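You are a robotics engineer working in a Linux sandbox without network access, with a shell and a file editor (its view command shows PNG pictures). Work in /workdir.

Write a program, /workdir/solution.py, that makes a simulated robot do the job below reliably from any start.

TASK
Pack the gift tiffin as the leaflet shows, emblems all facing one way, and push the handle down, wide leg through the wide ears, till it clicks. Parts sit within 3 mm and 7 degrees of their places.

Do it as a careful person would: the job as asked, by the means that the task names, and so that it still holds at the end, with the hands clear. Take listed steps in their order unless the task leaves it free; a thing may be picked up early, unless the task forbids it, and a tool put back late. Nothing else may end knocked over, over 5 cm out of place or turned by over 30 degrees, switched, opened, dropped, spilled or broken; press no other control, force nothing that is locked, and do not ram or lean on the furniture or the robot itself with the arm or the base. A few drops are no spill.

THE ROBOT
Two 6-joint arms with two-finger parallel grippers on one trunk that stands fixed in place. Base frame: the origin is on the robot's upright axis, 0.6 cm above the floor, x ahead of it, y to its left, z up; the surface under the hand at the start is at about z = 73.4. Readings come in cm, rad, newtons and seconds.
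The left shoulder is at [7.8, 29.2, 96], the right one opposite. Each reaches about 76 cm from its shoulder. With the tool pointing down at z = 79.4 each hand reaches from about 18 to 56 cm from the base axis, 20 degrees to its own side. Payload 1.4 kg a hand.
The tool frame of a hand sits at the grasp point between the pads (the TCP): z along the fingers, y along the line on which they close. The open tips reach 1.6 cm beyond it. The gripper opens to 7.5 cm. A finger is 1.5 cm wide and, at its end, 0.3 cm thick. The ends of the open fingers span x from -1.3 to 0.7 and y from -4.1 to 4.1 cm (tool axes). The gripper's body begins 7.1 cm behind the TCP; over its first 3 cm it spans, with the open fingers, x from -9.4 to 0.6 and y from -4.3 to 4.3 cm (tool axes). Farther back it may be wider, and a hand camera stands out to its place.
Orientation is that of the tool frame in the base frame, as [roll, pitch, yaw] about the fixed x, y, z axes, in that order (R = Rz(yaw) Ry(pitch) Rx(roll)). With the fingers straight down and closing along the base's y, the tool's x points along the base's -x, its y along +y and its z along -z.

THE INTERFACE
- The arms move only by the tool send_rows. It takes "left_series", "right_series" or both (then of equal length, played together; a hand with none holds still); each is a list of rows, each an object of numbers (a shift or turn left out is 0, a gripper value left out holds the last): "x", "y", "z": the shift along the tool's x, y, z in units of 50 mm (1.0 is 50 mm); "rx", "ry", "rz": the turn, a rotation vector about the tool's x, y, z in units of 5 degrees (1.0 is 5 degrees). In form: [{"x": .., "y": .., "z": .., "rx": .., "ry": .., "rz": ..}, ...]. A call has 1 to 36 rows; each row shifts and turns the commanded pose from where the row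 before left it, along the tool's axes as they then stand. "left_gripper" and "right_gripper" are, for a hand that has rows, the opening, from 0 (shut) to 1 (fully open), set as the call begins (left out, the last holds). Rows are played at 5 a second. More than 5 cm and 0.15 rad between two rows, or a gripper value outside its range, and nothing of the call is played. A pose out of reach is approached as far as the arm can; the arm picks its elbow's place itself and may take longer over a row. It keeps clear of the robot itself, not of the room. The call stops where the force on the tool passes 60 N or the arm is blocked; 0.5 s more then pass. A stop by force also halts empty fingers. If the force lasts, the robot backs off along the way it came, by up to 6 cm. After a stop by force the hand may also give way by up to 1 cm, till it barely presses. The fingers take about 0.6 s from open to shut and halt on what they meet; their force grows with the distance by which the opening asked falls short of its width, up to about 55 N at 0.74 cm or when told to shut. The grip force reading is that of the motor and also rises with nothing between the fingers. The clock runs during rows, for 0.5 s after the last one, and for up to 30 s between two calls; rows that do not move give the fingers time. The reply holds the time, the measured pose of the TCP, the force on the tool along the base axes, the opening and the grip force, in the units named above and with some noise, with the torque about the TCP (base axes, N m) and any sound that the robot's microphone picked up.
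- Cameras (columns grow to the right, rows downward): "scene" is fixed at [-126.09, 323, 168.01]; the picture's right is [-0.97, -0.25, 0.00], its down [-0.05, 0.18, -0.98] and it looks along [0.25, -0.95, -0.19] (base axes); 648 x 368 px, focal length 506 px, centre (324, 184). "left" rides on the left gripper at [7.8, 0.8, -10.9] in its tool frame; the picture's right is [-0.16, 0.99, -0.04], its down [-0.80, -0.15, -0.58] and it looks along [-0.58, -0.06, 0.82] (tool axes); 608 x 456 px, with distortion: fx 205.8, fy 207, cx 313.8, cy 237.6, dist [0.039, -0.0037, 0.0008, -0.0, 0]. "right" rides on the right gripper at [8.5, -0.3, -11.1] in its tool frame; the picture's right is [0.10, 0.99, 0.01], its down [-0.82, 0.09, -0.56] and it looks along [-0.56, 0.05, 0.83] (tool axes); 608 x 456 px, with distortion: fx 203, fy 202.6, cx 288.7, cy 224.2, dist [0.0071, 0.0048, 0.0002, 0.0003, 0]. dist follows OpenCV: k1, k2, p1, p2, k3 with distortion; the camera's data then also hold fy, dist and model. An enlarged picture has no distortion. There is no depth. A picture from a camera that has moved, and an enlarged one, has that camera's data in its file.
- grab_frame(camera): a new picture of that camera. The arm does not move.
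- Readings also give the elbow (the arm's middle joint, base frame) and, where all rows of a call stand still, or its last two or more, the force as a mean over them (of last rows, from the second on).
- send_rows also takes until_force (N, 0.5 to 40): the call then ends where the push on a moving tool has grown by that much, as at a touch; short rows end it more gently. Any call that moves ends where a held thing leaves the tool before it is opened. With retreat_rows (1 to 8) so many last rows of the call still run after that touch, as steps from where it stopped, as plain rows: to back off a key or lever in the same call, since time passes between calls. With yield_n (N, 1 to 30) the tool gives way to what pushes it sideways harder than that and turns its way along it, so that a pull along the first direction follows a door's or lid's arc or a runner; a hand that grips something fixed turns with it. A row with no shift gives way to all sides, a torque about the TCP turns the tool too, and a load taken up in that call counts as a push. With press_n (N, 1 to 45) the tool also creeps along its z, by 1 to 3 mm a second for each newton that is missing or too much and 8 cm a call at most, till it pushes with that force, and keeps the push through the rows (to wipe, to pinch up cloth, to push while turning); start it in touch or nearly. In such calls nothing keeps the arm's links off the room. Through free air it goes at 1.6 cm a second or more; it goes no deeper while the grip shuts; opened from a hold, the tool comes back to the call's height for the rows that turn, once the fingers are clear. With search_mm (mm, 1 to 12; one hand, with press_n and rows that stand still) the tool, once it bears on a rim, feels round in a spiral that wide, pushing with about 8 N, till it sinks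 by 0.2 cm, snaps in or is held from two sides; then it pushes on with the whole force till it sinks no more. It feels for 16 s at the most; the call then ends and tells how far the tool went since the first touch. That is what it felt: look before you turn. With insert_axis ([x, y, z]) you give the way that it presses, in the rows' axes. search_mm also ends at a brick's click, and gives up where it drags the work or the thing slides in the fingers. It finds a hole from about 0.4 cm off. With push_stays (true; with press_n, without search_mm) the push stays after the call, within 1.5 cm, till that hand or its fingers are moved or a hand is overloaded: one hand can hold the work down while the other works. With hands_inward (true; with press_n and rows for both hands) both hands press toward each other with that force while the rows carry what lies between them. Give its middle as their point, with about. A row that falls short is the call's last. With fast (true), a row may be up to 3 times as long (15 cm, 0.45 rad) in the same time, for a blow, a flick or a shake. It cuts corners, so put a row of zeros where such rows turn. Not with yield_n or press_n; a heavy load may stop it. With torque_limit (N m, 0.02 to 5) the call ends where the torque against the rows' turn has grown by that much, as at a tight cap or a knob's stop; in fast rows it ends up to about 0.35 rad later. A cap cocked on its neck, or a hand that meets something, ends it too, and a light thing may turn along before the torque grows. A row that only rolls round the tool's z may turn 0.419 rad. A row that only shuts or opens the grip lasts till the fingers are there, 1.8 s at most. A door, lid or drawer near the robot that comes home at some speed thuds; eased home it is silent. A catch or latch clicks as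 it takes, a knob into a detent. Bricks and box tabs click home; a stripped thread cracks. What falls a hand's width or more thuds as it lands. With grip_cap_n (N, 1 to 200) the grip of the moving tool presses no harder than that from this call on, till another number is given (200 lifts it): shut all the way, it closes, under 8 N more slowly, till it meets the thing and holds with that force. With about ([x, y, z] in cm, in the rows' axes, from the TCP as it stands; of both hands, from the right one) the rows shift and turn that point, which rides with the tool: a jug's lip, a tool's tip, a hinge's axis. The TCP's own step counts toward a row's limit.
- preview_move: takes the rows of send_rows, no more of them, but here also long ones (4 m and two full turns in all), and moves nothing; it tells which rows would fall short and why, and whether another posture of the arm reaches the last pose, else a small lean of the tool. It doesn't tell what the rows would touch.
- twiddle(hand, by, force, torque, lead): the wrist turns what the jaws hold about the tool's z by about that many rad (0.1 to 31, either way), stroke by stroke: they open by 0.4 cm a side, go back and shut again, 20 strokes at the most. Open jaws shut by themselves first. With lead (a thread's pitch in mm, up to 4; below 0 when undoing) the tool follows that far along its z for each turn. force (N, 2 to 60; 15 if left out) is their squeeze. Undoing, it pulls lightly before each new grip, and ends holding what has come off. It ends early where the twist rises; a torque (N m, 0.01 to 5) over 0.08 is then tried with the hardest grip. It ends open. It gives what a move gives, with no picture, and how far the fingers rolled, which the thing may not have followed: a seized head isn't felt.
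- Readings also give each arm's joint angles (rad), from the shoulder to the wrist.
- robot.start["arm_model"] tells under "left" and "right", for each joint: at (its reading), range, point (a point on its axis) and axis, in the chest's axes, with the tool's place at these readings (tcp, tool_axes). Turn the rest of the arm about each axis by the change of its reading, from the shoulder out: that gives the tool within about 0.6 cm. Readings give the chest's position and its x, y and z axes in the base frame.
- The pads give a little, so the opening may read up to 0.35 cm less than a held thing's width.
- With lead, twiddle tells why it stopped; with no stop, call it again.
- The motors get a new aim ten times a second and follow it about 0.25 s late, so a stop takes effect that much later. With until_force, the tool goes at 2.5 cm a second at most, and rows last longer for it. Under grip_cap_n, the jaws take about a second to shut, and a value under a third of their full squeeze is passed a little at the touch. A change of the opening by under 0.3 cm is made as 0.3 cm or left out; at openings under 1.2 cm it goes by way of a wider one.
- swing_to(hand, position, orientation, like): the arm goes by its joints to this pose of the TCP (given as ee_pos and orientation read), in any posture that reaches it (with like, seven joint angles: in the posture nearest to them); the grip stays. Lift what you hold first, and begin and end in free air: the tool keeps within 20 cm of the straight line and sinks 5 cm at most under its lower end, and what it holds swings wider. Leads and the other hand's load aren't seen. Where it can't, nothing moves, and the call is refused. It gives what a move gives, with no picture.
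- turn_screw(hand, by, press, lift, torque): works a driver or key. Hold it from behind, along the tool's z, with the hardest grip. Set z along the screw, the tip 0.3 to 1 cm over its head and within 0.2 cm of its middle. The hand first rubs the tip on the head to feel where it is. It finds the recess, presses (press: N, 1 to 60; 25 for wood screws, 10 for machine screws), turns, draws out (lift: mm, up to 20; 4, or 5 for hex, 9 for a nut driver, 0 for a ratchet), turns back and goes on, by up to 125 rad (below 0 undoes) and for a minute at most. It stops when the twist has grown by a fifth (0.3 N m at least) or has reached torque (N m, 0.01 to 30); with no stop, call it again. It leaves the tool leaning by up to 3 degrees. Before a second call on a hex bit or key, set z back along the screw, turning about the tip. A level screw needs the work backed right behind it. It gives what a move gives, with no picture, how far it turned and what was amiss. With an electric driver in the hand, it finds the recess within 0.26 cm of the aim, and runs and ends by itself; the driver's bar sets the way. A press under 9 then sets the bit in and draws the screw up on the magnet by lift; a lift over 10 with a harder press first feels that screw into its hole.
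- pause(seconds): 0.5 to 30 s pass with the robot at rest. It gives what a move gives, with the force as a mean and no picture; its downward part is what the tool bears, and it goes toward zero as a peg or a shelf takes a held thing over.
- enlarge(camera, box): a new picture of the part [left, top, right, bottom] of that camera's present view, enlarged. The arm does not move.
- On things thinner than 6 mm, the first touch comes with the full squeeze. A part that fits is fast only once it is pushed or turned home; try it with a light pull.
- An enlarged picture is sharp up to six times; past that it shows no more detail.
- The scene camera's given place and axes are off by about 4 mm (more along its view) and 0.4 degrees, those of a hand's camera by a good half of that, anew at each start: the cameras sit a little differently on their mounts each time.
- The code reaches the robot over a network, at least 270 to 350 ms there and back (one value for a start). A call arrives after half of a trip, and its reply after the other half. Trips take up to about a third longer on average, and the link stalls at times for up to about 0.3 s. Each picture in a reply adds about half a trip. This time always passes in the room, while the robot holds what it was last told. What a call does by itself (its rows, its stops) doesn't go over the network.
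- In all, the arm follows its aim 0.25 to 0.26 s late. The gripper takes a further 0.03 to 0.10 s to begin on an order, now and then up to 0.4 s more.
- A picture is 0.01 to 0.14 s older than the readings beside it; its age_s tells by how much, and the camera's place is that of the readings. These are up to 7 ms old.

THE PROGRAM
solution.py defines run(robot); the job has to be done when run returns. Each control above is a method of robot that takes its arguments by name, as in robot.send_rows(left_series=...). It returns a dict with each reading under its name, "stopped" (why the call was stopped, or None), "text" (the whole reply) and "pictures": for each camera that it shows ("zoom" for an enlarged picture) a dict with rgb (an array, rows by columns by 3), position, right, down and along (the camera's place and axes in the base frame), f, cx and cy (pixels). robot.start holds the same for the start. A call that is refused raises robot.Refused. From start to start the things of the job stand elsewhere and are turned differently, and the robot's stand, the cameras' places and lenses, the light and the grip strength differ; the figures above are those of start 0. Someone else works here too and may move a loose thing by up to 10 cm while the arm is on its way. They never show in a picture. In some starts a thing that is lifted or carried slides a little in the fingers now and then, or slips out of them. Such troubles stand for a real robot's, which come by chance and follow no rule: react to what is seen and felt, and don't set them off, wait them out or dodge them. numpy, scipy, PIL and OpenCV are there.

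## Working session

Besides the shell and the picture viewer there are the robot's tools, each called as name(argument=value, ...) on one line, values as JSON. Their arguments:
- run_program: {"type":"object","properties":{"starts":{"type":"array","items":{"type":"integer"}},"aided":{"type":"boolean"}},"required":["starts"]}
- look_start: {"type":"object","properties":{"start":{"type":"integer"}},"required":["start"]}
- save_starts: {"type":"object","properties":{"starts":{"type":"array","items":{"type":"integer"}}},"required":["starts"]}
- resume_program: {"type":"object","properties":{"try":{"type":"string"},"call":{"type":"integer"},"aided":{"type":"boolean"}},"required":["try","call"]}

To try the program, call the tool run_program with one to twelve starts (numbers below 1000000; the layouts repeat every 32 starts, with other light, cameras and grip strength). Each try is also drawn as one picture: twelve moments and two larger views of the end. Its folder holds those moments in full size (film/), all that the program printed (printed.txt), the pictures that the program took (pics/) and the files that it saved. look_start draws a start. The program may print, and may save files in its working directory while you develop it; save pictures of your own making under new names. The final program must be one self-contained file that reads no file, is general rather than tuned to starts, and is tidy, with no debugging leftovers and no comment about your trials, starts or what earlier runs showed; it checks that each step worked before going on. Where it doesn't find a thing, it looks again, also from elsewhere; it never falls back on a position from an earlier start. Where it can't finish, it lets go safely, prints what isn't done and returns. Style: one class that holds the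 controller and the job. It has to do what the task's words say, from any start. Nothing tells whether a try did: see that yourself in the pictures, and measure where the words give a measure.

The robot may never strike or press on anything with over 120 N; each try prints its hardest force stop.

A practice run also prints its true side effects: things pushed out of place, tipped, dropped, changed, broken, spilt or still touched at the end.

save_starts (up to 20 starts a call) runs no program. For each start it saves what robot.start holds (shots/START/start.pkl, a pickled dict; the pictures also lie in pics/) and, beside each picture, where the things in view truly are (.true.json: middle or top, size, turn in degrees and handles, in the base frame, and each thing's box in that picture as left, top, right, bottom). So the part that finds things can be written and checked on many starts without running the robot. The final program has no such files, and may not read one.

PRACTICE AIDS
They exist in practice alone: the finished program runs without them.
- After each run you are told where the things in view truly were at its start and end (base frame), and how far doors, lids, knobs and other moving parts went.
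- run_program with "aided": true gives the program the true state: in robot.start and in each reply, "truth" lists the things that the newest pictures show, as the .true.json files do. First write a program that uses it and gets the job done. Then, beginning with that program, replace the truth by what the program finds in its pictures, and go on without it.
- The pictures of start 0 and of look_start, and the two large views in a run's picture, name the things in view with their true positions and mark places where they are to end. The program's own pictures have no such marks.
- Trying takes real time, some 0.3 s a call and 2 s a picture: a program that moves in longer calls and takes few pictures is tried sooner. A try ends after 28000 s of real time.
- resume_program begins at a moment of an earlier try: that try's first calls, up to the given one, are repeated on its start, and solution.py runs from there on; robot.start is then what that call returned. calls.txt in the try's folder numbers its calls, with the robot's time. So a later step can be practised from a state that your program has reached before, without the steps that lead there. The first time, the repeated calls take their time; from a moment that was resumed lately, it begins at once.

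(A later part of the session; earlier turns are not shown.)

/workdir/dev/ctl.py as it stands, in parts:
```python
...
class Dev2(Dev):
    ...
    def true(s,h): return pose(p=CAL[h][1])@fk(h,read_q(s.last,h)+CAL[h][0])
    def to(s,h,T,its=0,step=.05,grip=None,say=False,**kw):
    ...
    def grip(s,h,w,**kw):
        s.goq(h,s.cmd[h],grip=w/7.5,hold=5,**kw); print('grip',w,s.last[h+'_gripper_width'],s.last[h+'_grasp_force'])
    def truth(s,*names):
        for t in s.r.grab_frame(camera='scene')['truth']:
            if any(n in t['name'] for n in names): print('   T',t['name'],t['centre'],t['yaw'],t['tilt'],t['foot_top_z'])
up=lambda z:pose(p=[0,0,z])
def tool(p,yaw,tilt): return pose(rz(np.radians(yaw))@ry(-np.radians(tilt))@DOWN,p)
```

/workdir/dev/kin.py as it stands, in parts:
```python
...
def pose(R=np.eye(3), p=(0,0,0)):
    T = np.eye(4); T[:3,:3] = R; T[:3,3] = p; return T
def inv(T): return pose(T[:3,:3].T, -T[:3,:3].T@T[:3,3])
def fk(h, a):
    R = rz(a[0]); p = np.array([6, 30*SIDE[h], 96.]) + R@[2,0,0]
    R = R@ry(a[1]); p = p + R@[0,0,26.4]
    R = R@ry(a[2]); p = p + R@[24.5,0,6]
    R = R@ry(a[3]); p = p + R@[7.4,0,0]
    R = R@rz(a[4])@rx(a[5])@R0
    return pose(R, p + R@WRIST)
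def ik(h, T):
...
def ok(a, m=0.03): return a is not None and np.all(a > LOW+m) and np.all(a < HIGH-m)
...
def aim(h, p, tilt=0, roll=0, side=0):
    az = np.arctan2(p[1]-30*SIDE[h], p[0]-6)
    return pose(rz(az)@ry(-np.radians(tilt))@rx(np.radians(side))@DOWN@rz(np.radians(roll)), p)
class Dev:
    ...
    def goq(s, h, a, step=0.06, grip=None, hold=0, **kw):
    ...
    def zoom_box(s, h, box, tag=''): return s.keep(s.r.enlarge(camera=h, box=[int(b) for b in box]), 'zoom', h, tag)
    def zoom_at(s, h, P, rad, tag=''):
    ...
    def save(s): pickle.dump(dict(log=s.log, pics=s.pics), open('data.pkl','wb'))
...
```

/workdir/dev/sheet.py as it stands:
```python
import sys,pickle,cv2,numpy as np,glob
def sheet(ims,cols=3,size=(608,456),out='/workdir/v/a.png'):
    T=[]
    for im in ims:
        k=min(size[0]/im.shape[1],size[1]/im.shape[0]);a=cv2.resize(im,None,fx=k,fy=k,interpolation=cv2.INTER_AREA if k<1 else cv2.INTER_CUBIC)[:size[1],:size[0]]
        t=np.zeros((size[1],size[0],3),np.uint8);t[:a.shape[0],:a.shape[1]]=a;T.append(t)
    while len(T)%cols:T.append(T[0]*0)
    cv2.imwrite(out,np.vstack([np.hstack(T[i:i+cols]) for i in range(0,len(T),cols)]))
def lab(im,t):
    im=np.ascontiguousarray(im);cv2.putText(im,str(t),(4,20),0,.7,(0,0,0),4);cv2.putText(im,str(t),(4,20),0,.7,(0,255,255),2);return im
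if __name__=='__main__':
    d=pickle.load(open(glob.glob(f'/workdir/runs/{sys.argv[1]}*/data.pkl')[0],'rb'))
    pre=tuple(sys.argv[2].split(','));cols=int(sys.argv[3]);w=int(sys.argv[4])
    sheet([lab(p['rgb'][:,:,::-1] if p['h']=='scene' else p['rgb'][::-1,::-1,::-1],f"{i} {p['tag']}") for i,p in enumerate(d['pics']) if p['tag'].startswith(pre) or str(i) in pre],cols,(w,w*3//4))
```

View /workdir/v/a.png

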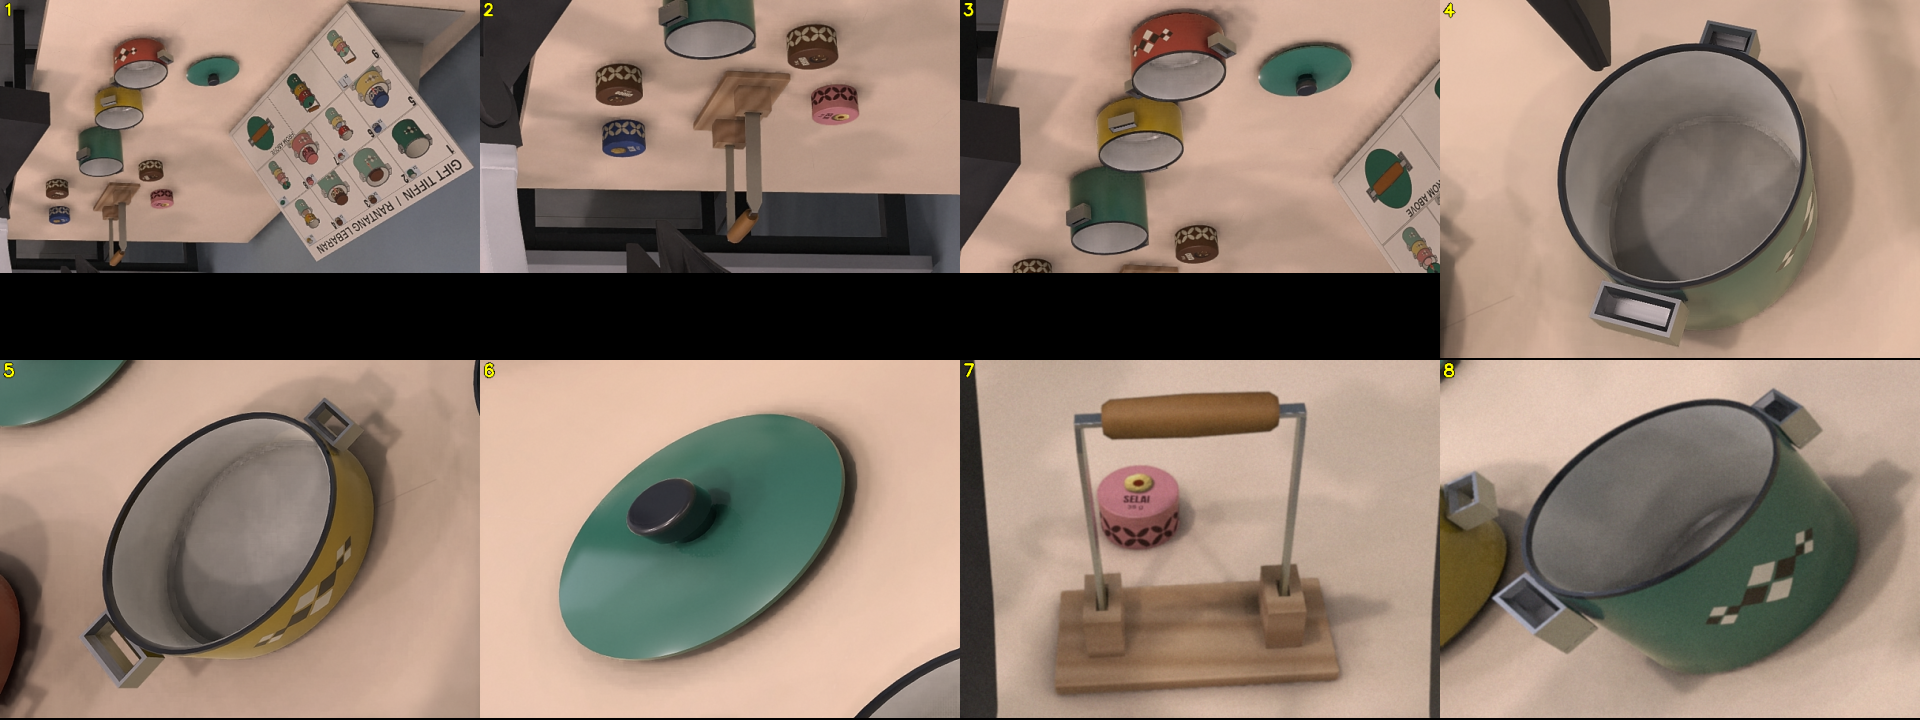

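View /workdir/v/b.png

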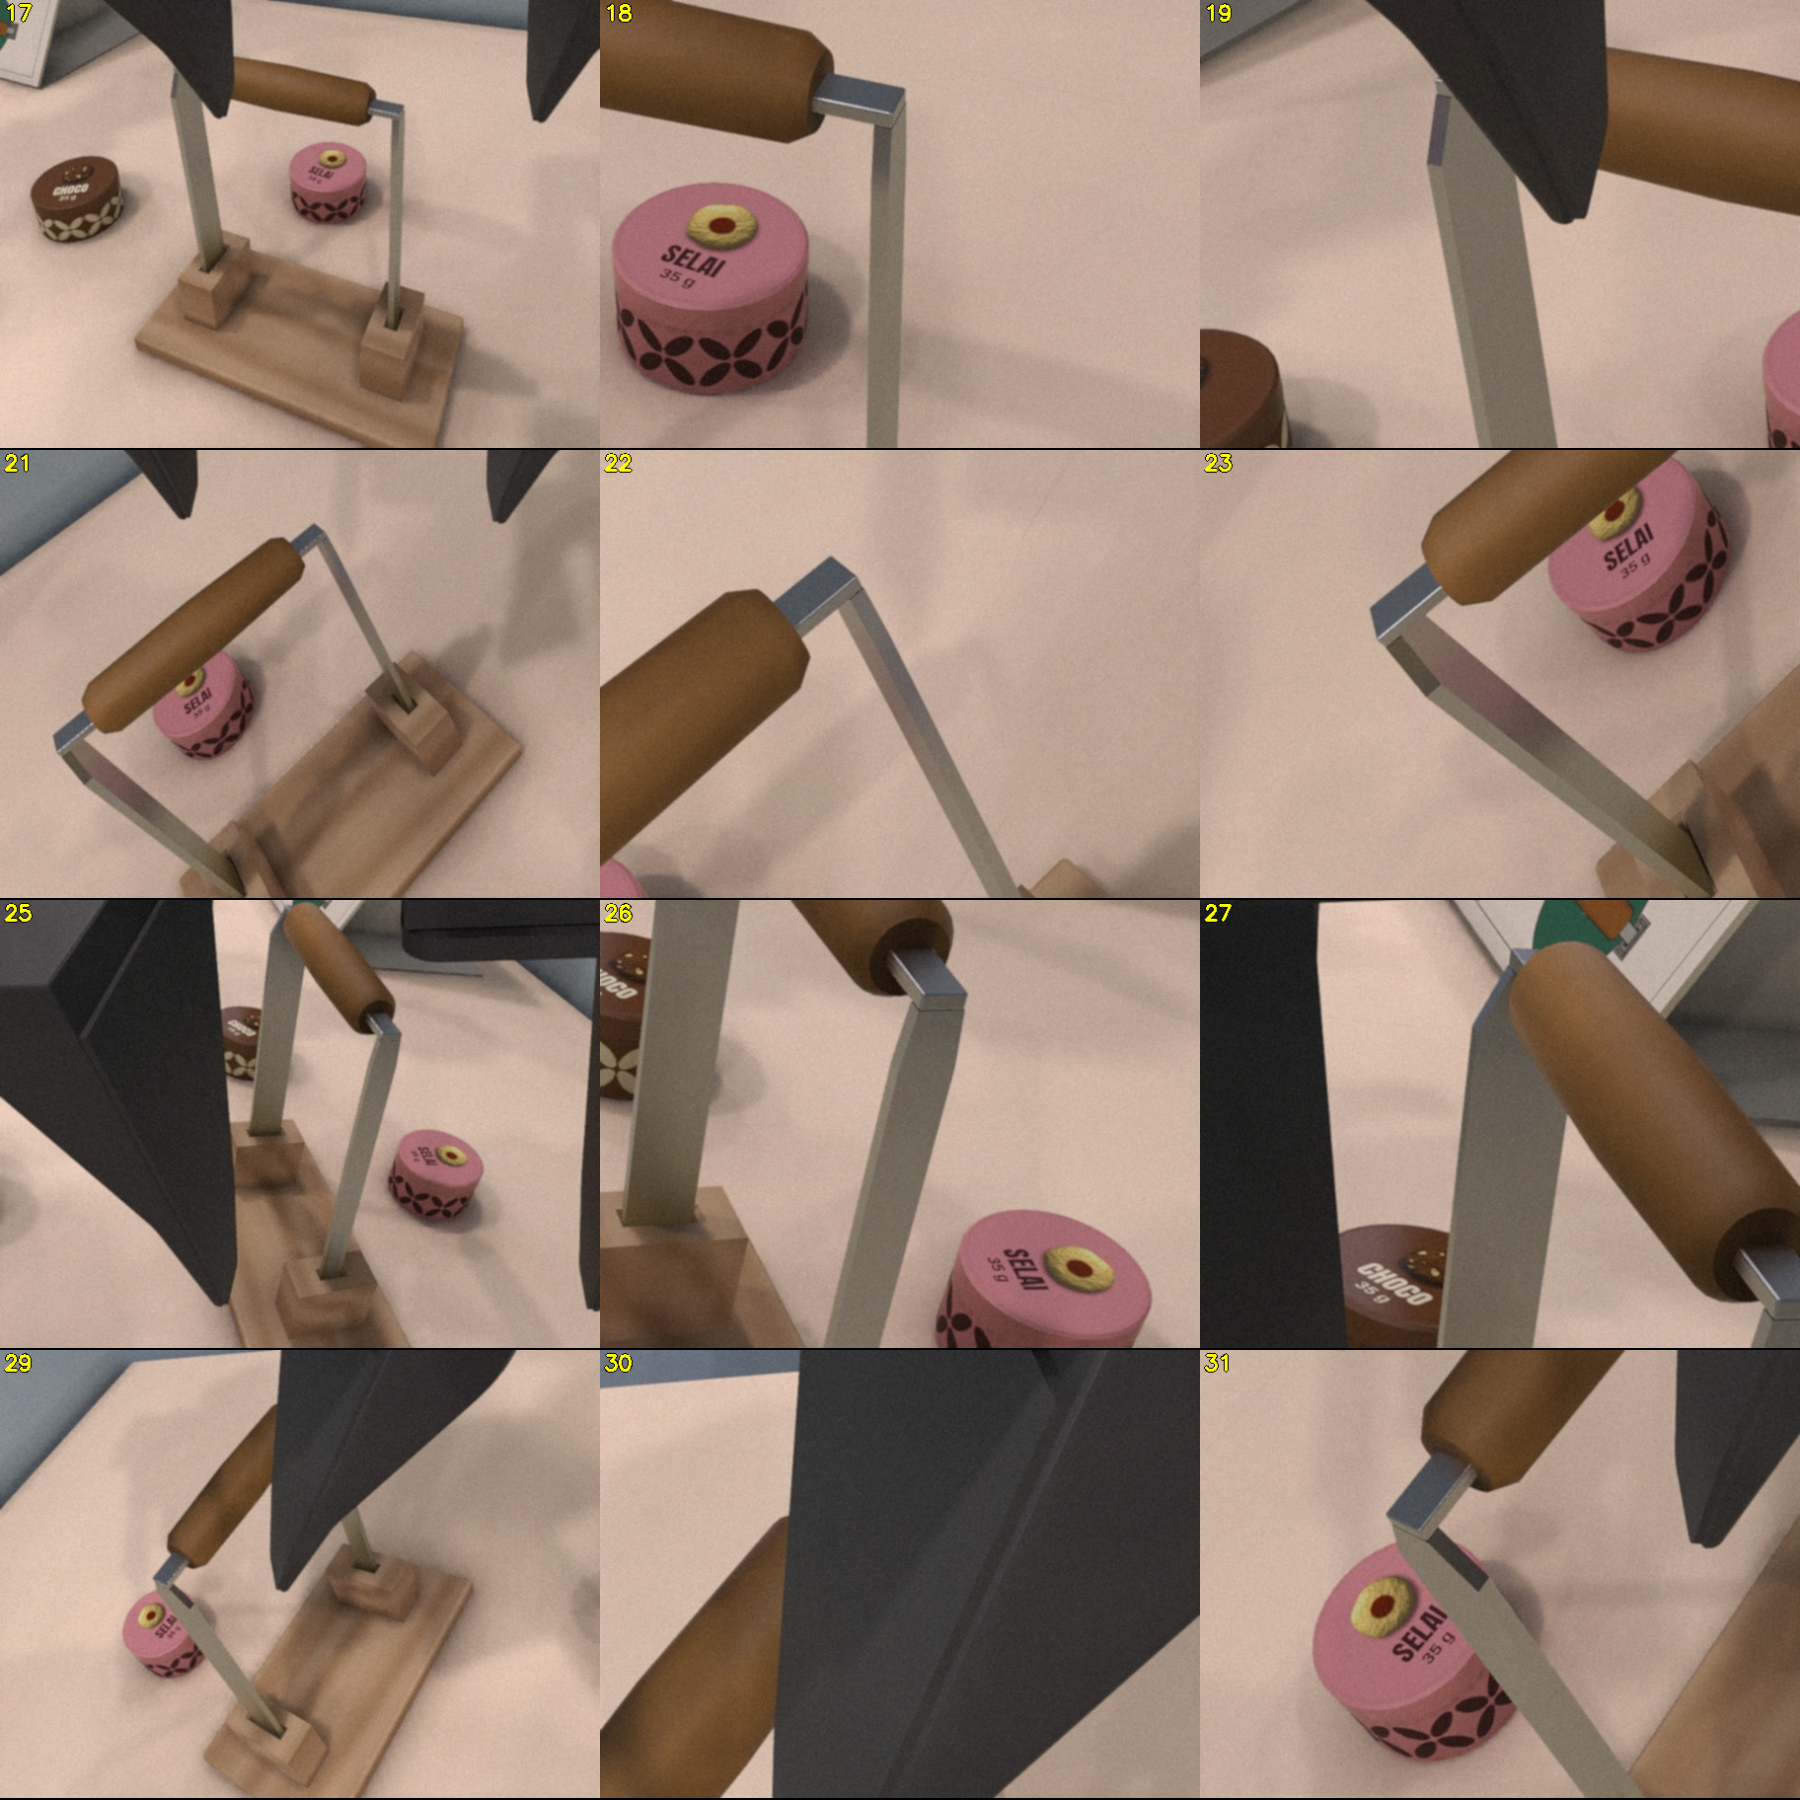

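```bash
cd /workdir && ls pics | head; ls runs/003_start1 runs/003_start1/* | head -40; cat runs/008_start1/printed.txt | tail -30 | cut -c1-250
```

```text
runs/003_start1/calls.txt
runs/003_start1/film.png
runs/003_start1/printed.txt
runs/003_start1/solution.py

runs/003_start1:
calls.txt
film
film.png
pics
printed.txt
solution.py

runs/003_start1/film:
00_0s.png
01_0s.png
02_0s.png
03_6s.png
04_6s.png
05_6s.png
06_6s.png
07_6s.png
08_6s.png
09_8s.png
10_8s.png
11_8s.png

runs/003_start1/pics:
000_left.json
000_left.png
000_right.json
000_right.png
000_scene.json
000_scene.png
001_zoom.json
001_zoom.png
002_zoom.json
002_zoom.png
003_zoom.json
003_zoom.png
  !! None ['left hand out of reach, approached as far as the arm can: row 1 (row 1: the arm would meet the other arm; short by 0.7 cm and 0.017 rad)']
   err [-2.461  2.587  4.934] [  10. -179.   87.  115.  -46. -148.] lag [-250.  840. -521. -325.  366.  675.] [-5.8, 9.7, -2.9] 4.53 0.0
grip 0 0.0 42.9
   T tiffin handle [50.4, -6.5, 83.9] -82.0 2 [75.8, 92.0]
   T handle stand [50.7, -6.5, 76.8] -82.0 0 [74.8, 78.8]
  !! None ['left hand out of reach, approached as far as the arm can: row 1 (row 1: the arm would meet the other arm; short by 0.4 cm and 0.017 rad)']
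   err [-2.383  2.557  3.016] [  11. -176.  158.   43.  -48. -140.] lag [-263. 1009. -662. -381.  416.  808.] [0.5, -1.8, 1.7] 0.0 41.3
  !! None ['left hand out of reach, approached as far as the arm can: row 1 (row 1: the arm would meet the other arm; short by 0.5 cm and 0.017 rad)']
   err [-2.383  2.557  3.016] [  11. -176.  158.   43.  -48. -140.] lag [-274. 1185. -820. -424.  465.  948.] [1.4, -0.9, 2.0] 0.0 42.1
   err [-2.383  2.567  1.016] [  12. -199.  281.  -57.  -48. -140.] lag [ -286.  1383. -1101.  -353.   513.  1088.] [1.1, -1.4, 0.5] 0.0 42.1
   err [-2.383  2.567  1.016] [  12. -199.  281.  -57.  -48. -140.] lag [ -297.  1582. -1383.  -296.   561.  1228.] [0.6, -1.0, 1.0] 0.0 42.3
  !! None ['left hand out of reach, approached as far as the arm can: row 8 (row 8: the arm would meet the other arm; short by 0.3 cm and 0.0 rad)']
   err [-2.383  2.567 -0.984] [  12. -268.  498. -204.  -48. -140.] lag [ -309.  1851. -1881.   -92.   610.  1368.] [-0.5, -0.8, 1.8] 0.0 42.3
  !! None ['left hand out of reach, approached as far as the arm can: row 1 (row 1: the arm would meet the other arm; short by 0.3 cm and 0.0 rad)']
   err [-2.383  2.567 -0.984] [  12. -268.  498. -204.  -48. -140.] lag [ -320.  2119. -2379.   112.   658.  1509.] [1.2, -0.7, 1.6] 0.0 41.9
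Traceback (most recent call last):
  File "solution.py", line 149, in run
    for z in (2,4,6,14): d.to(h,up(z)@G,1,step=.02,say=True)
                         ~~~~^^^^^^^^^^^^^^^^^^^^^^^^^^^^^^^
  File "solution.py", line 98, in to
    assert a is not None and ok(a-CAL[h][0],.02),(a,T)
           ^^^^^^^^^^^^^^^^^^^^^^^^^^^^^^^^^^^^^
AssertionError: (None, array([[ -0.139,   0.7  ,   0.7  ,  49.94 ],
       [  0.99 ,   0.098,   0.098,  -6.075],
       [ -0.   ,   0.707,  -0.707, 105.241],
       [  0.   ,   0.   ,   0.   ,   1.   ]]))
```

```bash
cd /workdir && cat > dev/e6.py <<'E'
def bar_tool(p,yaw,tilt,sg):
    y=np.radians(yaw);t=np.radians(tilt)
    z=np.array([-np.sin(t)*np.sin(y),np.sin(t)*np.cos(y),-np.cos(t)]);x=sg*np.array([np.cos(y),np.sin(y),0])
    return pose(np.c_[x,np.cross(z,x),z],p)@pose(p=[.6,0,0])
def run(robot):
    d = Dev2(robot);h='right'
    d.to('left',aim('left',[25,42,101],30))
    G=bar_tool([50.15,-6.55,91.15],-82,50,1);obj=(inv(G)@[50.7,-6.5,76,1])[:3]
    d.to(h,aim(h,[30,-14,103],40),grip=4.5/7.5)
    d.to(h,G@pose(p=[0,0,-8]));d.to(h,G@pose(p=[0,0,-4]),1);d.to(h,G,2,step=.02,say=True);d.zoom_box(h,[0,0,608,456],'ownh')
    d.grip(h,0,grip_cap_n=200);d.truth('handle')
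    for z in (2,4,6): d.to(h,up(z)@G,0,step=.02,say=True)
    d.truth('handle')
    d.to(h,bar_tool([42,-5,104],-70,50,1))
    d.to('left',aim('left',[30,19,97],45))
    for yaw in (-90,-50,-15):
        d.to(h,bar_tool([42,3,105],yaw,50,1),1,say=True);P=(d.true(h)@np.r_[obj,1])[:3];u=np.array([np.cos(np.radians(yaw)),np.sin(np.radians(yaw)),0])
        d.zoom_at('left',P+[0,0,7],11,'all')
        for s in(-1,1): d.zoom_at('left',P+5.1*s*u+[0,0,1],3,'tip')
        d.zoom_box(h,[0,0,608,456],'own');d.zoom_at(h,P,8,'own');d.truth('tiffin handle')
    d.to('left',aim('left',[22,48,101],20))
    c=np.array([34.6,22.3,74.8+6.8+15.2])
    for z in (3,1,.3,-.3,-.7,-1.1):
        d.to(h,bar_tool(c+[0,0,z],-25,52,1),2 if z>0 else 0,step=.03,say=True);d.truth('tiffin handle','deep')
        if z in(1,-.3,-1.1): d.zoom_at(h,c-[0,0,15],9,'ins')
    d.save()
E
cat dev/kin.py dev/ctl.py dev/e6.py > solution.py; python3 - <<'E'
exec(open('/workdir/solution.py').read())
c=np.array([34.6,22.3,74.8+6.8+15.2])
for T in [bar_tool([50.15,-6.55,91.15],-82,50,1),bar_tool([50.15,-6.55,97.15],-82,50,1),bar_tool([42,-5,104],-70,50,1)]+[bar_tool([42,3,105],y,50,1) for y in(-90,-50,-15)]+[bar_tool(c+[0,0,3],-25,52,1)]:
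    a=ik('right',T);print(a,ok(a))
for T in [aim('left',[25,42,101],30),aim('left',[30,19,97],45),aim('left',[22,48,101],20)]:a=ik('left',T);print(a,ok(a))
E
```

```text
[ 0.687  0.436  0.341 -0.    -0.41  -1.197] True
[ 0.687  0.342  0.214  0.22  -0.41  -1.197] True
[ 0.817  0.028  0.317  0.41  -0.353 -1.257] True
[ 1.007  0.492 -0.358  0.87  -0.704 -0.777] True
[ 0.861  0.142  0.164  0.399 -0.125 -1.465] True
[ 0.641  0.151  0.129  0.538  0.494 -2.04 ] False
[ 1.134  0.543 -0.144  0.264  0.    -1.571] True
[ 0.563 -0.493  0.544  0.997  0.    -0.   ] True
[-0.43  -0.59   0.863  0.512 -0.     0.   ] True
[ 0.844 -0.267  0.363  1.126  0.    -0.   ] True
```

```bash
cd /workdir && sed -i 's/for yaw in (-90,-50,-15)/for yaw in (-90,-55,-22)/' dev/e6.py && cat dev/kin.py dev/ctl.py dev/e6.py > solution.py
```

```text
(no output)
```

run_program(starts=[1], aided=true)

```text
start 1: the program ran to its end; ended at 104 s after 63 calls; force stops 0; side effects: tiffin handle is still touched; picture: runs/012_start1/film.png
truly, at the start (base frame, cm): deep tiffin tin middle [34.6, 22.3, 78.5], turned -25.0 degrees; choco cookie tub middle [34.0, -2.8, 76.4], turned 168.0 degrees; choco cookie tub middle [51.0, 12.1, 76.4], turned -50.0 degrees; yellow tiffin tin middle [31.9, 37.9, 77.2], turned -46.0 degrees; cheese cookie tub middle [40.1, -18.3, 76.4], turned 124.0 degrees; red tiffin tin middle [29.4, 52.6, 77.2], turned -118.0 degrees; jam cookie tub middle [60.7, -2.0, 76.4], turned -87.0 degrees; tiffin lid middle [44.4, 50.8, 76.3], turned 76.0 degrees; tiffin handle middle [50.4, -6.5, 83.9], turned -82.0 degrees; handle stand middle [50.7, -6.5, 76.8], turned -82.0 degrees
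truly, at the end (base frame, cm): deep tiffin tin middle [34.5, 22.3, 78.5], turned -22.0 degrees; choco cookie tub middle [34.0, -2.8, 76.4], turned 168.0 degrees; choco cookie tub middle [51.0, 12.1, 76.4], turned -50.0 degrees; yellow tiffin tin middle [31.9, 37.9, 77.2], turned -46.0 degrees; cheese cookie tub middle [40.1, -18.3, 76.4], turned 124.0 degrees; red tiffin tin middle [29.4, 52.6, 77.2], turned -118.0 degrees; jam cookie tub middle [60.7, -2.0, 76.4], turned -87.0 degrees; tiffin lid middle [44.4, 50.8, 76.3], turned 76.0 degrees; tiffin handle middle [34.8, 23.6, 88.7], turned -25.0 degrees; handle stand middle [50.8, -6.4, 76.8], turned -82.0 degrees
n handle [41.9, 3.2, 97.7] -55.0 1 [89.6, 105.9]
   err [0.189 0.011 0.261] [ -2.  -2.   3. -14.   1.   2.] lag [  1.  -4.   1.   5.   9. -13.] [4.2, 3.0, 0.7] 1.88 55.3
   err [-0.229  0.207 -0.035] [ 6.  1. -3.  6.  2. -2.] lag [ -2.   0.   1.  -2.   8. -11.] [-4.2, -4.2, -4.2] 1.88 54.8
   T tiffin handle [41.4, 3.5, 97.8] -22.0 1 [89.6, 105.9]
   err [-0.078 -0.13  -0.093] [-0. -3.  3.  8.  1. -6.] lag [ -2.   3.  -2. -23.  -5.   9.] [-3.7, -7.5, -1.9] 1.88 55.1
   err [0.014 0.053 0.081] [-0.  2. -8.  6.  1.  7.] lag [ -2.   1.   6. -29.  -6.   2.] [-3.0, -6.9, -0.8] 1.88 55.2
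   err [ 0.043 -0.059 -0.026] [-1. -1.  4. -4. -2.  5.] lag [ -1.  -4.   6. -25.  -4. -17.] [3.4, 6.1, 1.3] 1.88 54.8
   T deep tiffin tin [34.6, 22.3, 78.5] -25.0 0 [74.8, 82.2]
   T tiffin handle [34.4, 23.0, 92.4] -25.0 3 [84.2, 100.6]
   err [-0.009  0.018 -0.101] [ 0.  0.  7. -9.  1. -5.] lag [ -2.   2.  -1. -16.   7. -12.] [-1.5, -1.8, 1.1] 1.88 55.2
   err [0.123 0.064 0.166] [-2. -0. -1. -5.  0. -5.] lag [-0.  2. -3.  4. -5.  7.] [-0.3, -2.2, 0.4] 1.88 54.5
   err [-0.079  0.007 -0.109] [ 2.  0.  4. -3. -1. -5.] lag [-2.  2. -4.  6. -4. 13.] [0.7, 1.9, 1.4] 1.88 54.9
   T deep tiffin tin [34.6, 22.3, 78.5] -25.0 0 [74.8, 82.2]
   T tiffin handle [34.5, 23.0, 90.4] -25.0 3 [82.2, 98.6]
   err [ 0.117 -0.26  -0.146] [-4. -1. -1. 13.  2.  6.] lag [ -1.   3.  -3. -21.   6.   6.] [-1.4, -2.7, 1.6] 1.88 54.7
   err [ 0.006 -0.025  0.029] [-0. -2.  3. -3. -1. -1.] lag [  2.   4.  -5. -18.  -5.  -7.] [1.1, 0.8, 1.1] 1.88 55.0
   err [-0.084  0.084  0.017] [ 2. -0.  2. -5.  0.  4.] lag [  0.   4. -10.   1.  -6.   4.] [-3.2, -7.8, -1.8] 1.88 55.0
   T deep tiffin tin [34.6, 22.3, 78.5] -25.0 0 [74.8, 82.2]
   T tiffin handle [34.6, 23.0, 89.9] -25.0 3 [81.7, 98.0]
   err [0.233 0.111 0.451] [ -3.  -0. -11.   2.  -1.   2.] lag [ -0.   4.   4. -14.  -5. -12.] [-0.5, 0.1, 3.7] 1.88 54.7
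   T deep tiffin tin [34.6, 22.3, 78.5] -25.0 0 [74.8, 82.2]
   T tiffin handle [34.7, 23.2, 89.8] -25.0 4 [81.6, 97.9]
   err [-0.084  0.51   0.313] [  4.   6. -10. -13.   2.  -0.] lag [ -1.  -1.  14.  -1.   5. -12.] [-0.3, -0.2, 2.4] 1.88 54.9
   T deep tiffin tin [34.6, 22.3, 78.5] -24.0 0 [74.8, 82.2]
   T tiffin handle [34.8, 23.5, 89.2] -25.0 5 [81.1, 97.4]
   err [0.213 0.171 0.286] [ -2.  -2.  14. -39.   0.  -2.] lag [ -2.  -5.  -1.  38.  -7. -11.] [2.8, 5.3, -0.5] 1.88 55.5
   T deep tiffin tin [34.5, 22.3, 78.5] -22.0 0 [74.8, 82.2]
   T tiffin handle [34.8, 23.6, 88.7] -25.0 6 [80.6, 96.9]
```

```bash
cd /workdir && head -22 runs/012_start1/printed.txt | cut -c1-200; python3 dev/sheet.py 012 all,tip,own,ins 4 480
```

```text
   err [ 0.199 -0.033 -0.083] [-5.  5. -3. -5.  6. -3.] lag [ 2.  2. -6. -1.  6. -4.] [-4.1, -2.3, 0.1] 4.5 0.0
   err [-0.009  0.117 -0.038] [ 1.  2. -5.  7.  4. -2.] lag [  4.  -6.   2.   6. -10.  11.] [3.7, 3.0, -2.4] 4.5 0.0
   err [-0.04  -0.034 -0.065] [-1. -0. -1.  5.  3.  2.] lag [  2.  -6.   3. -13. -13.   9.] [4.0, 1.9, -0.9] 4.5 0.0
grip 0 1.88 55.1
   T tiffin handle [50.4, -6.5, 84.0] -82.0 1 [75.9, 92.1]
   T handle stand [50.6, -6.5, 76.8] -82.0 0 [74.8, 78.8]
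   err [ 0.017  0.218 -0.032] [ 4.  5. -6.  1. -2. -0.] lag [  3.  -9.   5.  -2. -10.  -5.] [0.8, -1.0, -4.6] 1.88 55.5
   err [ 0.023 -0.003 -0.123] [-0.  3. -0. -1. -0. -0.] lag [ -0. -12.   5.  -1.   2.  -5.] [-0.4, -0.1, -3.7] 1.88 55.0
   err [-0.028 -0.072 -0.065] [-1. -0.  0.  4.  1. -0.] lag [  1. -12.   5.  -5.   0.  -5.] [0.8, 0.1, -4.8] 1.88 55.1
   T tiffin handle [50.3, -6.5, 89.9] -82.0 1 [81.8, 98.1]
   T handle stand [50.8, -6.4, 76.8] -82.0 0 [74.8, 78.8]
   err [-0.09   0.024  0.008] [-0. -1. -4.  9. 10. -2.] lag [  0.  -1.   1.  -2. -17.   8.] [-1.5, -3.9, -1.7] 1.88 54.9
   err [ 0.056 -0.006 -0.023] [-2. -1.  3. -5.  3. -1.] lag [  2.   1.   1. -11. -19.   9.] [0.0, 2.1, 1.6] 1.88 54.7
   T tiffin handle [42.2, 2.9, 97.8] -90.0 1 [89.7, 105.9]
   err [-0.015 -0.3   -0.053] [  1.  -1.   0.   9. -15.   5.] lag [ -2.  -4.   1. -20.   8.  -9.] [4.2, 5.8, 1.7] 1.88 55.1
   err [ 0.036 -0.05  -0.074] [-1.  3. -2.  3. -2.  2.] lag [ -2.  -1.   3. -23.  10. -11.] [-4.3, -3.9, -2.9] 1.88 55.0
   T tiffin handle [41.9, 3.2, 97.7] -55.0 1 [89.6, 105.9]
   err [0.189 0.011 0.261] [ -2.  -2.   3. -14.   1.   2.] lag [  1.  -4.   1.   5.   9. -13.] [4.2, 3.0, 0.7] 1.88 55.3
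   err [-0.229  0.207 -0.035] [ 6.  1. -3.  6.  2. -2.] lag [ -2.   0.   1.  -2.   8. -11.] [-4.2, -4.2, -4.2] 1.88 54.8
   T tiffin handle [41.4, 3.5, 97.8] -22.0 1 [89.6, 105.9]
   err [-0.078 -0.13  -0.093] [-0. -3.  3.  8.  1. -6.] lag [ -2.   3.  -2. -23.  -5.   9.] [-3.7, -7.5, -1.9] 1.88 55.1
   err [0.014 0.053 0.081] [-0.  2. -8.  6.  1.  7.] lag [ -2.   1.   6. -29.  -6.   2.] [-3.0, -6.9, -0.8] 1.88 55.2
```

View /workdir/v/a.png

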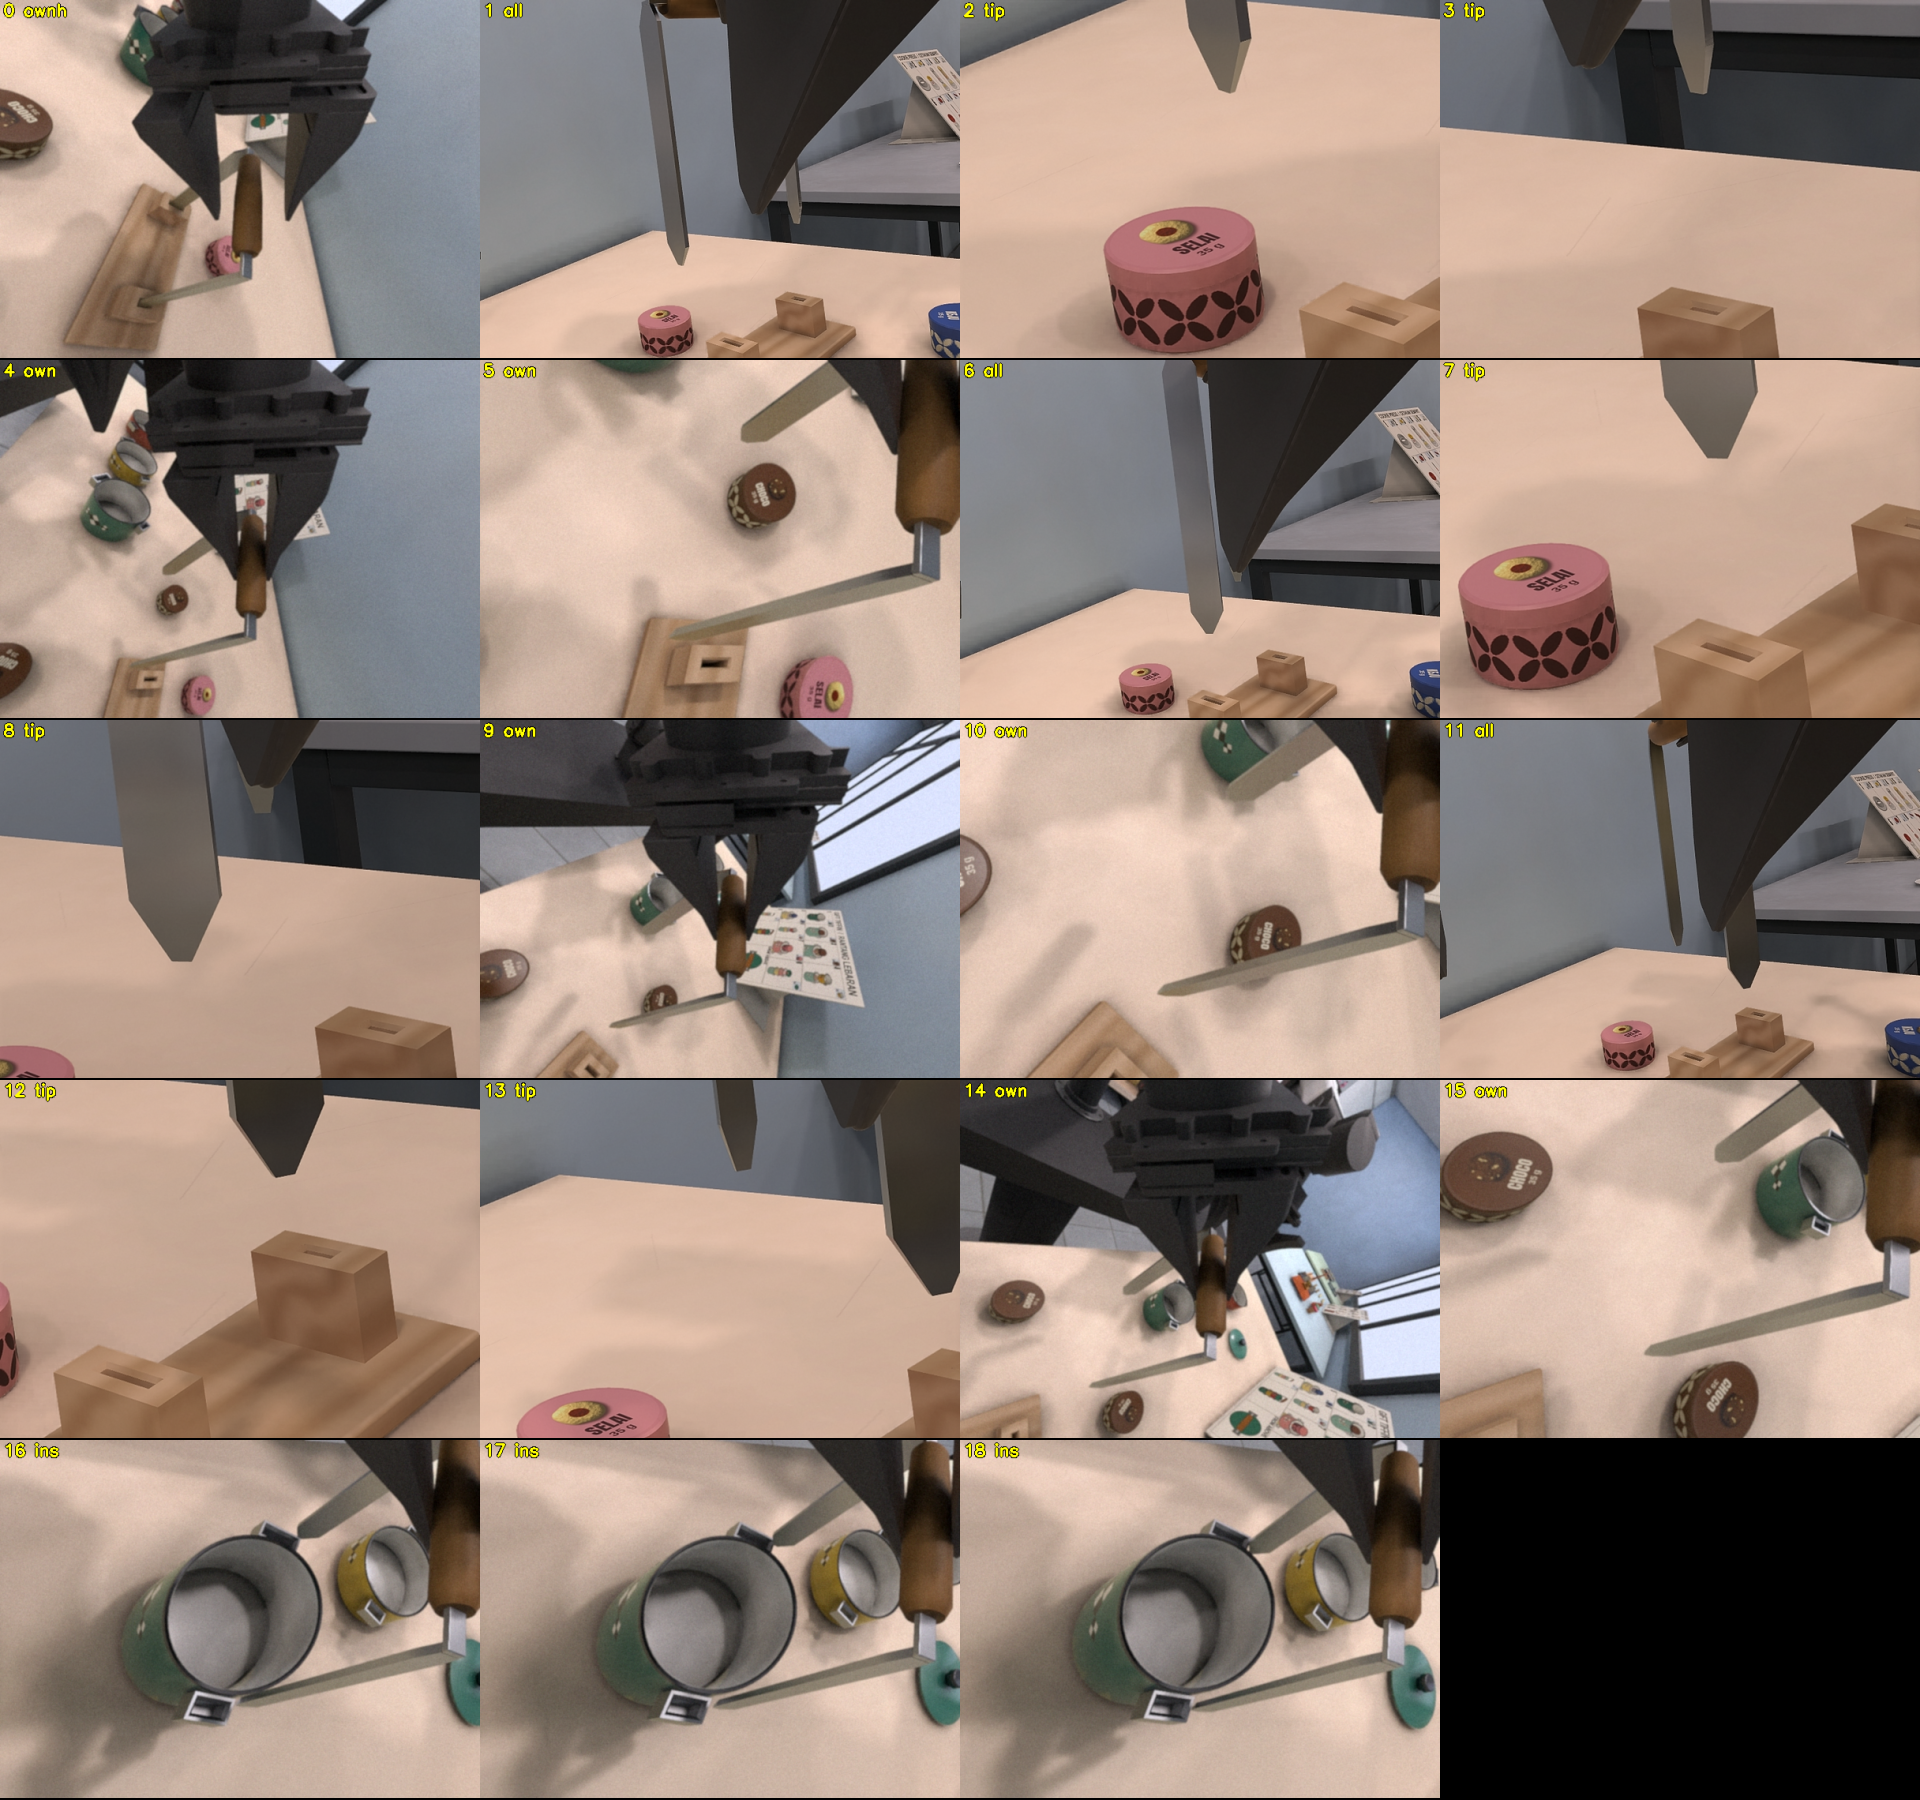

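```bash
cd /workdir && tail -32 runs/012_start1/calls.txt | cut -c1-150 | head -16; python3 - <<'E'
s=open('/workdir/dev/e6.py').read().split('def run')[0]
s+='''
def run(robot):
    d = Dev2(robot);h='right'
    c=np.array([34.6,22.3,74.8+6.8+15.3]);tl=49.2
    d.to(h,bar_tool(c+[0,0,3],-25,tl,1),1)
    for k in range(2):
        d.to(h,bar_tool(c+[0,0,1],-25,tl,1),2,step=.03)
        t=[t for t in robot.grab_frame(camera='scene')['truth'] if t['name']=='tiffin handle'][0]
        e=np.array(t['centre'][:2])-[34.6,22.3]-(d.true(h)[:2,3]-bar_tool(c,-25,tl,1)[:2,3]);c[:2]-=e;print(t['centre'],t['tilt'],e)
    for z in (.4,0,-.3,-.6,-.9,-1.2,-1.5):
        d.to(h,bar_tool(c+[0,0,z],-25,tl,1),2 if z>0 else 0,step=.03,say=z<=0);d.truth('tiffin handle')
        if z in(.4,-.3,-1.5): d.zoom_at(h,c-[0,0,15],8,'ins')
    d.grip(h,4.5);d.truth('tiffin handle','deep')
    d.to(h,d.true(h)@pose(p=[0,0,-8]));d.to(h,aim(h,[30,-20,101],30));d.truth('tiffin handle','deep')
    d.save()
'''
open('/workdir/dev/e7.py','w').write(s)
E
cat dev/kin.py dev/ctl.py dev/e7.py > solution.py
```

```text
32 60.0 s enlarge
33 60.6 s grab_frame
34 64.0 s send_rows
35 65.7 s send_rows
36 66.1 s enlarge
37 66.7 s enlarge
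38 67.2 s enlarge
39 67.7 s enlarge
40 68.3 s enlarge
41 68.8 s grab_frame
42 76.3 s send_rows
43 80.8 s send_rows
44 82.5 s send_rows
45 84.2 s send_rows
46 84.5 s grab_frame
47 86.5 s send_rows
```

resume_program(try="012_start1", call=45, aided=true)

```text
start 1: the program crashed; ended at 105 s after 14 calls; force stops 0; side effects: tiffin handle is still touched; picture: runs/013_start1/film.png
truly, at the start (base frame, cm): deep tiffin tin middle [34.6, 22.3, 78.5], turned -25.0 degrees; choco cookie tub middle [34.0, -2.8, 76.4], turned 168.0 degrees; choco cookie tub middle [51.0, 12.1, 76.4], turned -50.0 degrees; yellow tiffin tin middle [31.9, 37.9, 77.2], turned -46.0 degrees; cheese cookie tub middle [40.1, -18.3, 76.4], turned 124.0 degrees; red tiffin tin middle [29.4, 52.6, 77.2], turned -118.0 degrees; jam cookie tub middle [60.7, -2.0, 76.4], turned -87.0 degrees; tiffin lid middle [44.4, 50.8, 76.3], turned 76.0 degrees; tiffin handle middle [50.4, -6.5, 83.9], turned -82.0 degrees; handle stand middle [50.7, -6.5, 76.8], turned -82.0 degrees
truly, at the end (base frame, cm): deep tiffin tin middle [34.6, 22.3, 78.5], turned -25.0 degrees; choco cookie tub middle [34.0, -2.8, 76.4], turned 168.0 degrees; choco cookie tub middle [51.0, 12.1, 76.4], turned -50.0 degrees; yellow tiffin tin middle [31.9, 37.9, 77.2], turned -46.0 degrees; cheese cookie tub middle [40.1, -18.3, 76.4], turned 124.0 degrees; red tiffin tin middle [29.4, 52.6, 77.2], turned -118.0 degrees; jam cookie tub middle [60.7, -2.0, 76.4], turned -87.0 degrees; tiffin lid middle [44.4, 50.8, 76.3], turned 76.0 degrees; tiffin handle middle [34.5, 22.4, 89.9], turned -25.0 degrees; handle stand middle [50.8, -6.4, 76.8], turned -82.0 degrees
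[34.5, 22.7, 90.7] 1 [-0.183  0.309]
[34.6, 22.3, 90.5] 1 [ 0.009 -0.049]
   T tiffin handle [34.5, 22.4, 89.9] -25.0 1 [81.7, 98.0]
Traceback (most recent call last):
  File "solution.py", line 127, in run
    if z in(.4,-.3,-1.5): d.zoom_at(h,c-[0,0,15],8,'ins')
                          ~~~~~~~~~^^^^^^^^^^^^^^^^^^^^^^
  File "solution.py", line 80, in zoom_at
    c = s.r.start['pictures'][h]
        ~~~~~~~~~~~~~~~~~~~~~^^^
KeyError: 'right'
```

```bash
cd /workdir && sed -i "s/    d = Dev2(robot);h='right'/    robot.start['pictures']={k:robot.grab_frame(camera=k)['pictures'][k] for k in('left','right','scene')};d = Dev2(robot);h='right'/" dev/e7.py && cat dev/kin.py dev/ctl.py dev/e7.py > solution.py
```

```text
(no output)
```

resume_program(try="012_start1", call=45, aided=true)

```text
start 1: the program ran to its end; ended at 133 s after 37 calls; force stops 0; side effects: none; picture: runs/014_start1/film.png
truly, at the start (base frame, cm): deep tiffin tin middle [34.6, 22.3, 78.5], turned -25.0 degrees; choco cookie tub middle [34.0, -2.8, 76.4], turned 168.0 degrees; choco cookie tub middle [51.0, 12.1, 76.4], turned -50.0 degrees; yellow tiffin tin middle [31.9, 37.9, 77.2], turned -46.0 degrees; cheese cookie tub middle [40.1, -18.3, 76.4], turned 124.0 degrees; red tiffin tin middle [29.4, 52.6, 77.2], turned -118.0 degrees; jam cookie tub middle [60.7, -2.0, 76.4], turned -87.0 degrees; tiffin lid middle [44.4, 50.8, 76.3], turned 76.0 degrees; tiffin handle middle [50.4, -6.5, 83.9], turned -82.0 degrees; handle stand middle [50.7, -6.5, 76.8], turned -82.0 degrees
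truly, at the end (base frame, cm): deep tiffin tin middle [34.6, 22.3, 78.5], turned -25.0 degrees; choco cookie tub middle [34.0, -2.8, 76.4], turned 168.0 degrees; choco cookie tub middle [51.0, 12.1, 76.4], turned -50.0 degrees; yellow tiffin tin middle [31.9, 37.9, 77.2], turned -46.0 degrees; cheese cookie tub middle [40.1, -18.3, 76.4], turned 124.0 degrees; red tiffin tin middle [29.4, 52.6, 77.2], turned -118.0 degrees; jam cookie tub middle [60.7, -2.0, 76.4], turned -87.0 degrees; tiffin lid middle [44.4, 50.8, 76.3], turned 76.0 degrees; tiffin handle middle [34.6, 22.3, 88.3], turned -26.0 degrees; handle stand middle [50.8, -6.4, 76.8], turned -82.0 degrees
[34.4, 22.6, 90.5] 1 [-0.312  0.364]
[34.7, 22.3, 90.7] 1 [ 0.246 -0.085]
   T tiffin handle [34.7, 22.3, 90.0] -25.0 1 [81.9, 98.2]
   err [-0.092  0.063 -0.103] [ 2.  2. -1.  0. -0.  4.] lag [-1.  2. -4. 12. 13. 23.] [-3.4, -7.6, -0.7] 1.88 54.9
   T tiffin handle [34.5, 22.3, 89.5] -25.0 1 [81.4, 97.6]
   err [ 0.077 -0.12   0.059] [-2. -1. -3.  8. -1.  0.] lag [-2.  3. -2.  4. 14.  9.] [0.7, 2.0, 2.1] 1.88 54.7
   T tiffin handle [34.5, 22.3, 89.3] -25.0 1 [81.2, 97.5]
   err [-0.157  0.074  0.097] [ 3. -1. -3.  4. -1.  0.] lag [-2.  4.  1. -0. 16.  9.] [0.3, -0.2, 1.9] 1.88 55.4
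   T tiffin handle [34.5, 22.4, 89.1] -25.0 1 [81.0, 97.3]
   err [ 0.099 -0.158 -0.203] [ -3.  -2.  12. -12.   1.   1.] lag [ -2.   6. -11.  11.  15.   8.] [0.4, 1.4, 2.2] 1.88 55.2
   T tiffin handle [34.5, 22.3, 88.5] -25.0 1 [80.4, 96.6]
   err [-0.073 -0.001 -0.015] [ 0. -1.  3. -0.  2. -3.] lag [  0.   7. -17.  26.  13.  11.] [-4.7, -9.5, -1.7] 1.88 54.8
   T tiffin handle [34.5, 22.3, 88.4] -25.0 1 [80.2, 96.5]
   err [-0.054 -0.013  0.206] [ 1. -3. -4.  8. -1.  2.] lag [ -0.  10. -10.   4.   2.  22.] [-3.3, -8.9, 2.1] 1.88 54.5
   T tiffin handle [34.5, 22.3, 88.4] -25.0 1 [80.2, 96.5]
grip 4.5 4.47 0.1
   T deep tiffin tin [34.6, 22.3, 78.5] -25.0 0 [74.8, 82.2]
   T tiffin handle [34.6, 22.3, 88.3] -26.0 0 [80.3, 96.4]
   T deep tiffin tin [34.6, 22.3, 78.5] -25.0 0 [74.8, 82.2]
   T tiffin handle [34.6, 22.3, 88.3] -26.0 0 [80.3, 96.4]
```

```bash
cd /workdir && tail -2 runs/014_start1/calls.txt; cat > dev/e8.py <<'E'
def run(robot):
    robot.start['pictures']={k:robot.grab_frame(camera=k)['pictures'][k] for k in('left','right','scene')};d = Dev2(robot);h='left'
    P=lambda z:tool([34.6,22.3,96.45+z],-25,9.75)@pose(p=[0,0,-1.6])
    d.to('right',aim('right',[26,6,92],70))
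    d.to(h,P(2.5),1,grip=.9/7.5);d.to(h,P(.7),2,say=True);d.zoom_at('right',[34.6,22.3,81],7,'a')
    C=fk(h,d.cmd[h])
    for k in range(1,16):
        d.goq(h,ik(h,up(-.3*k)@C),hold=2);e=d.log[-1]
        print(k,d.true(h)[:3,3]-P(0)[:3,3],np.round((e['cmd']-e['q'])*1e3),e['f'],d.last['left_gripper_width']);d.truth('tiffin handle')
        if e['f'][2]>45:break
    d.zoom_at('right',[34.6,22.3,81],7,'a');d.zoom_at('left',[34.6,22.3,96],4,'a')
    d.goq(h,ik(h,up(2)@C),hold=2);d.truth('tiffin handle','deep')
    d.save()
E
cat dev/kin.py dev/ctl.py dev/e8.py > solution.py
```

```text
81 132.0 s send_rows
82 132.3 s grab_frame
```

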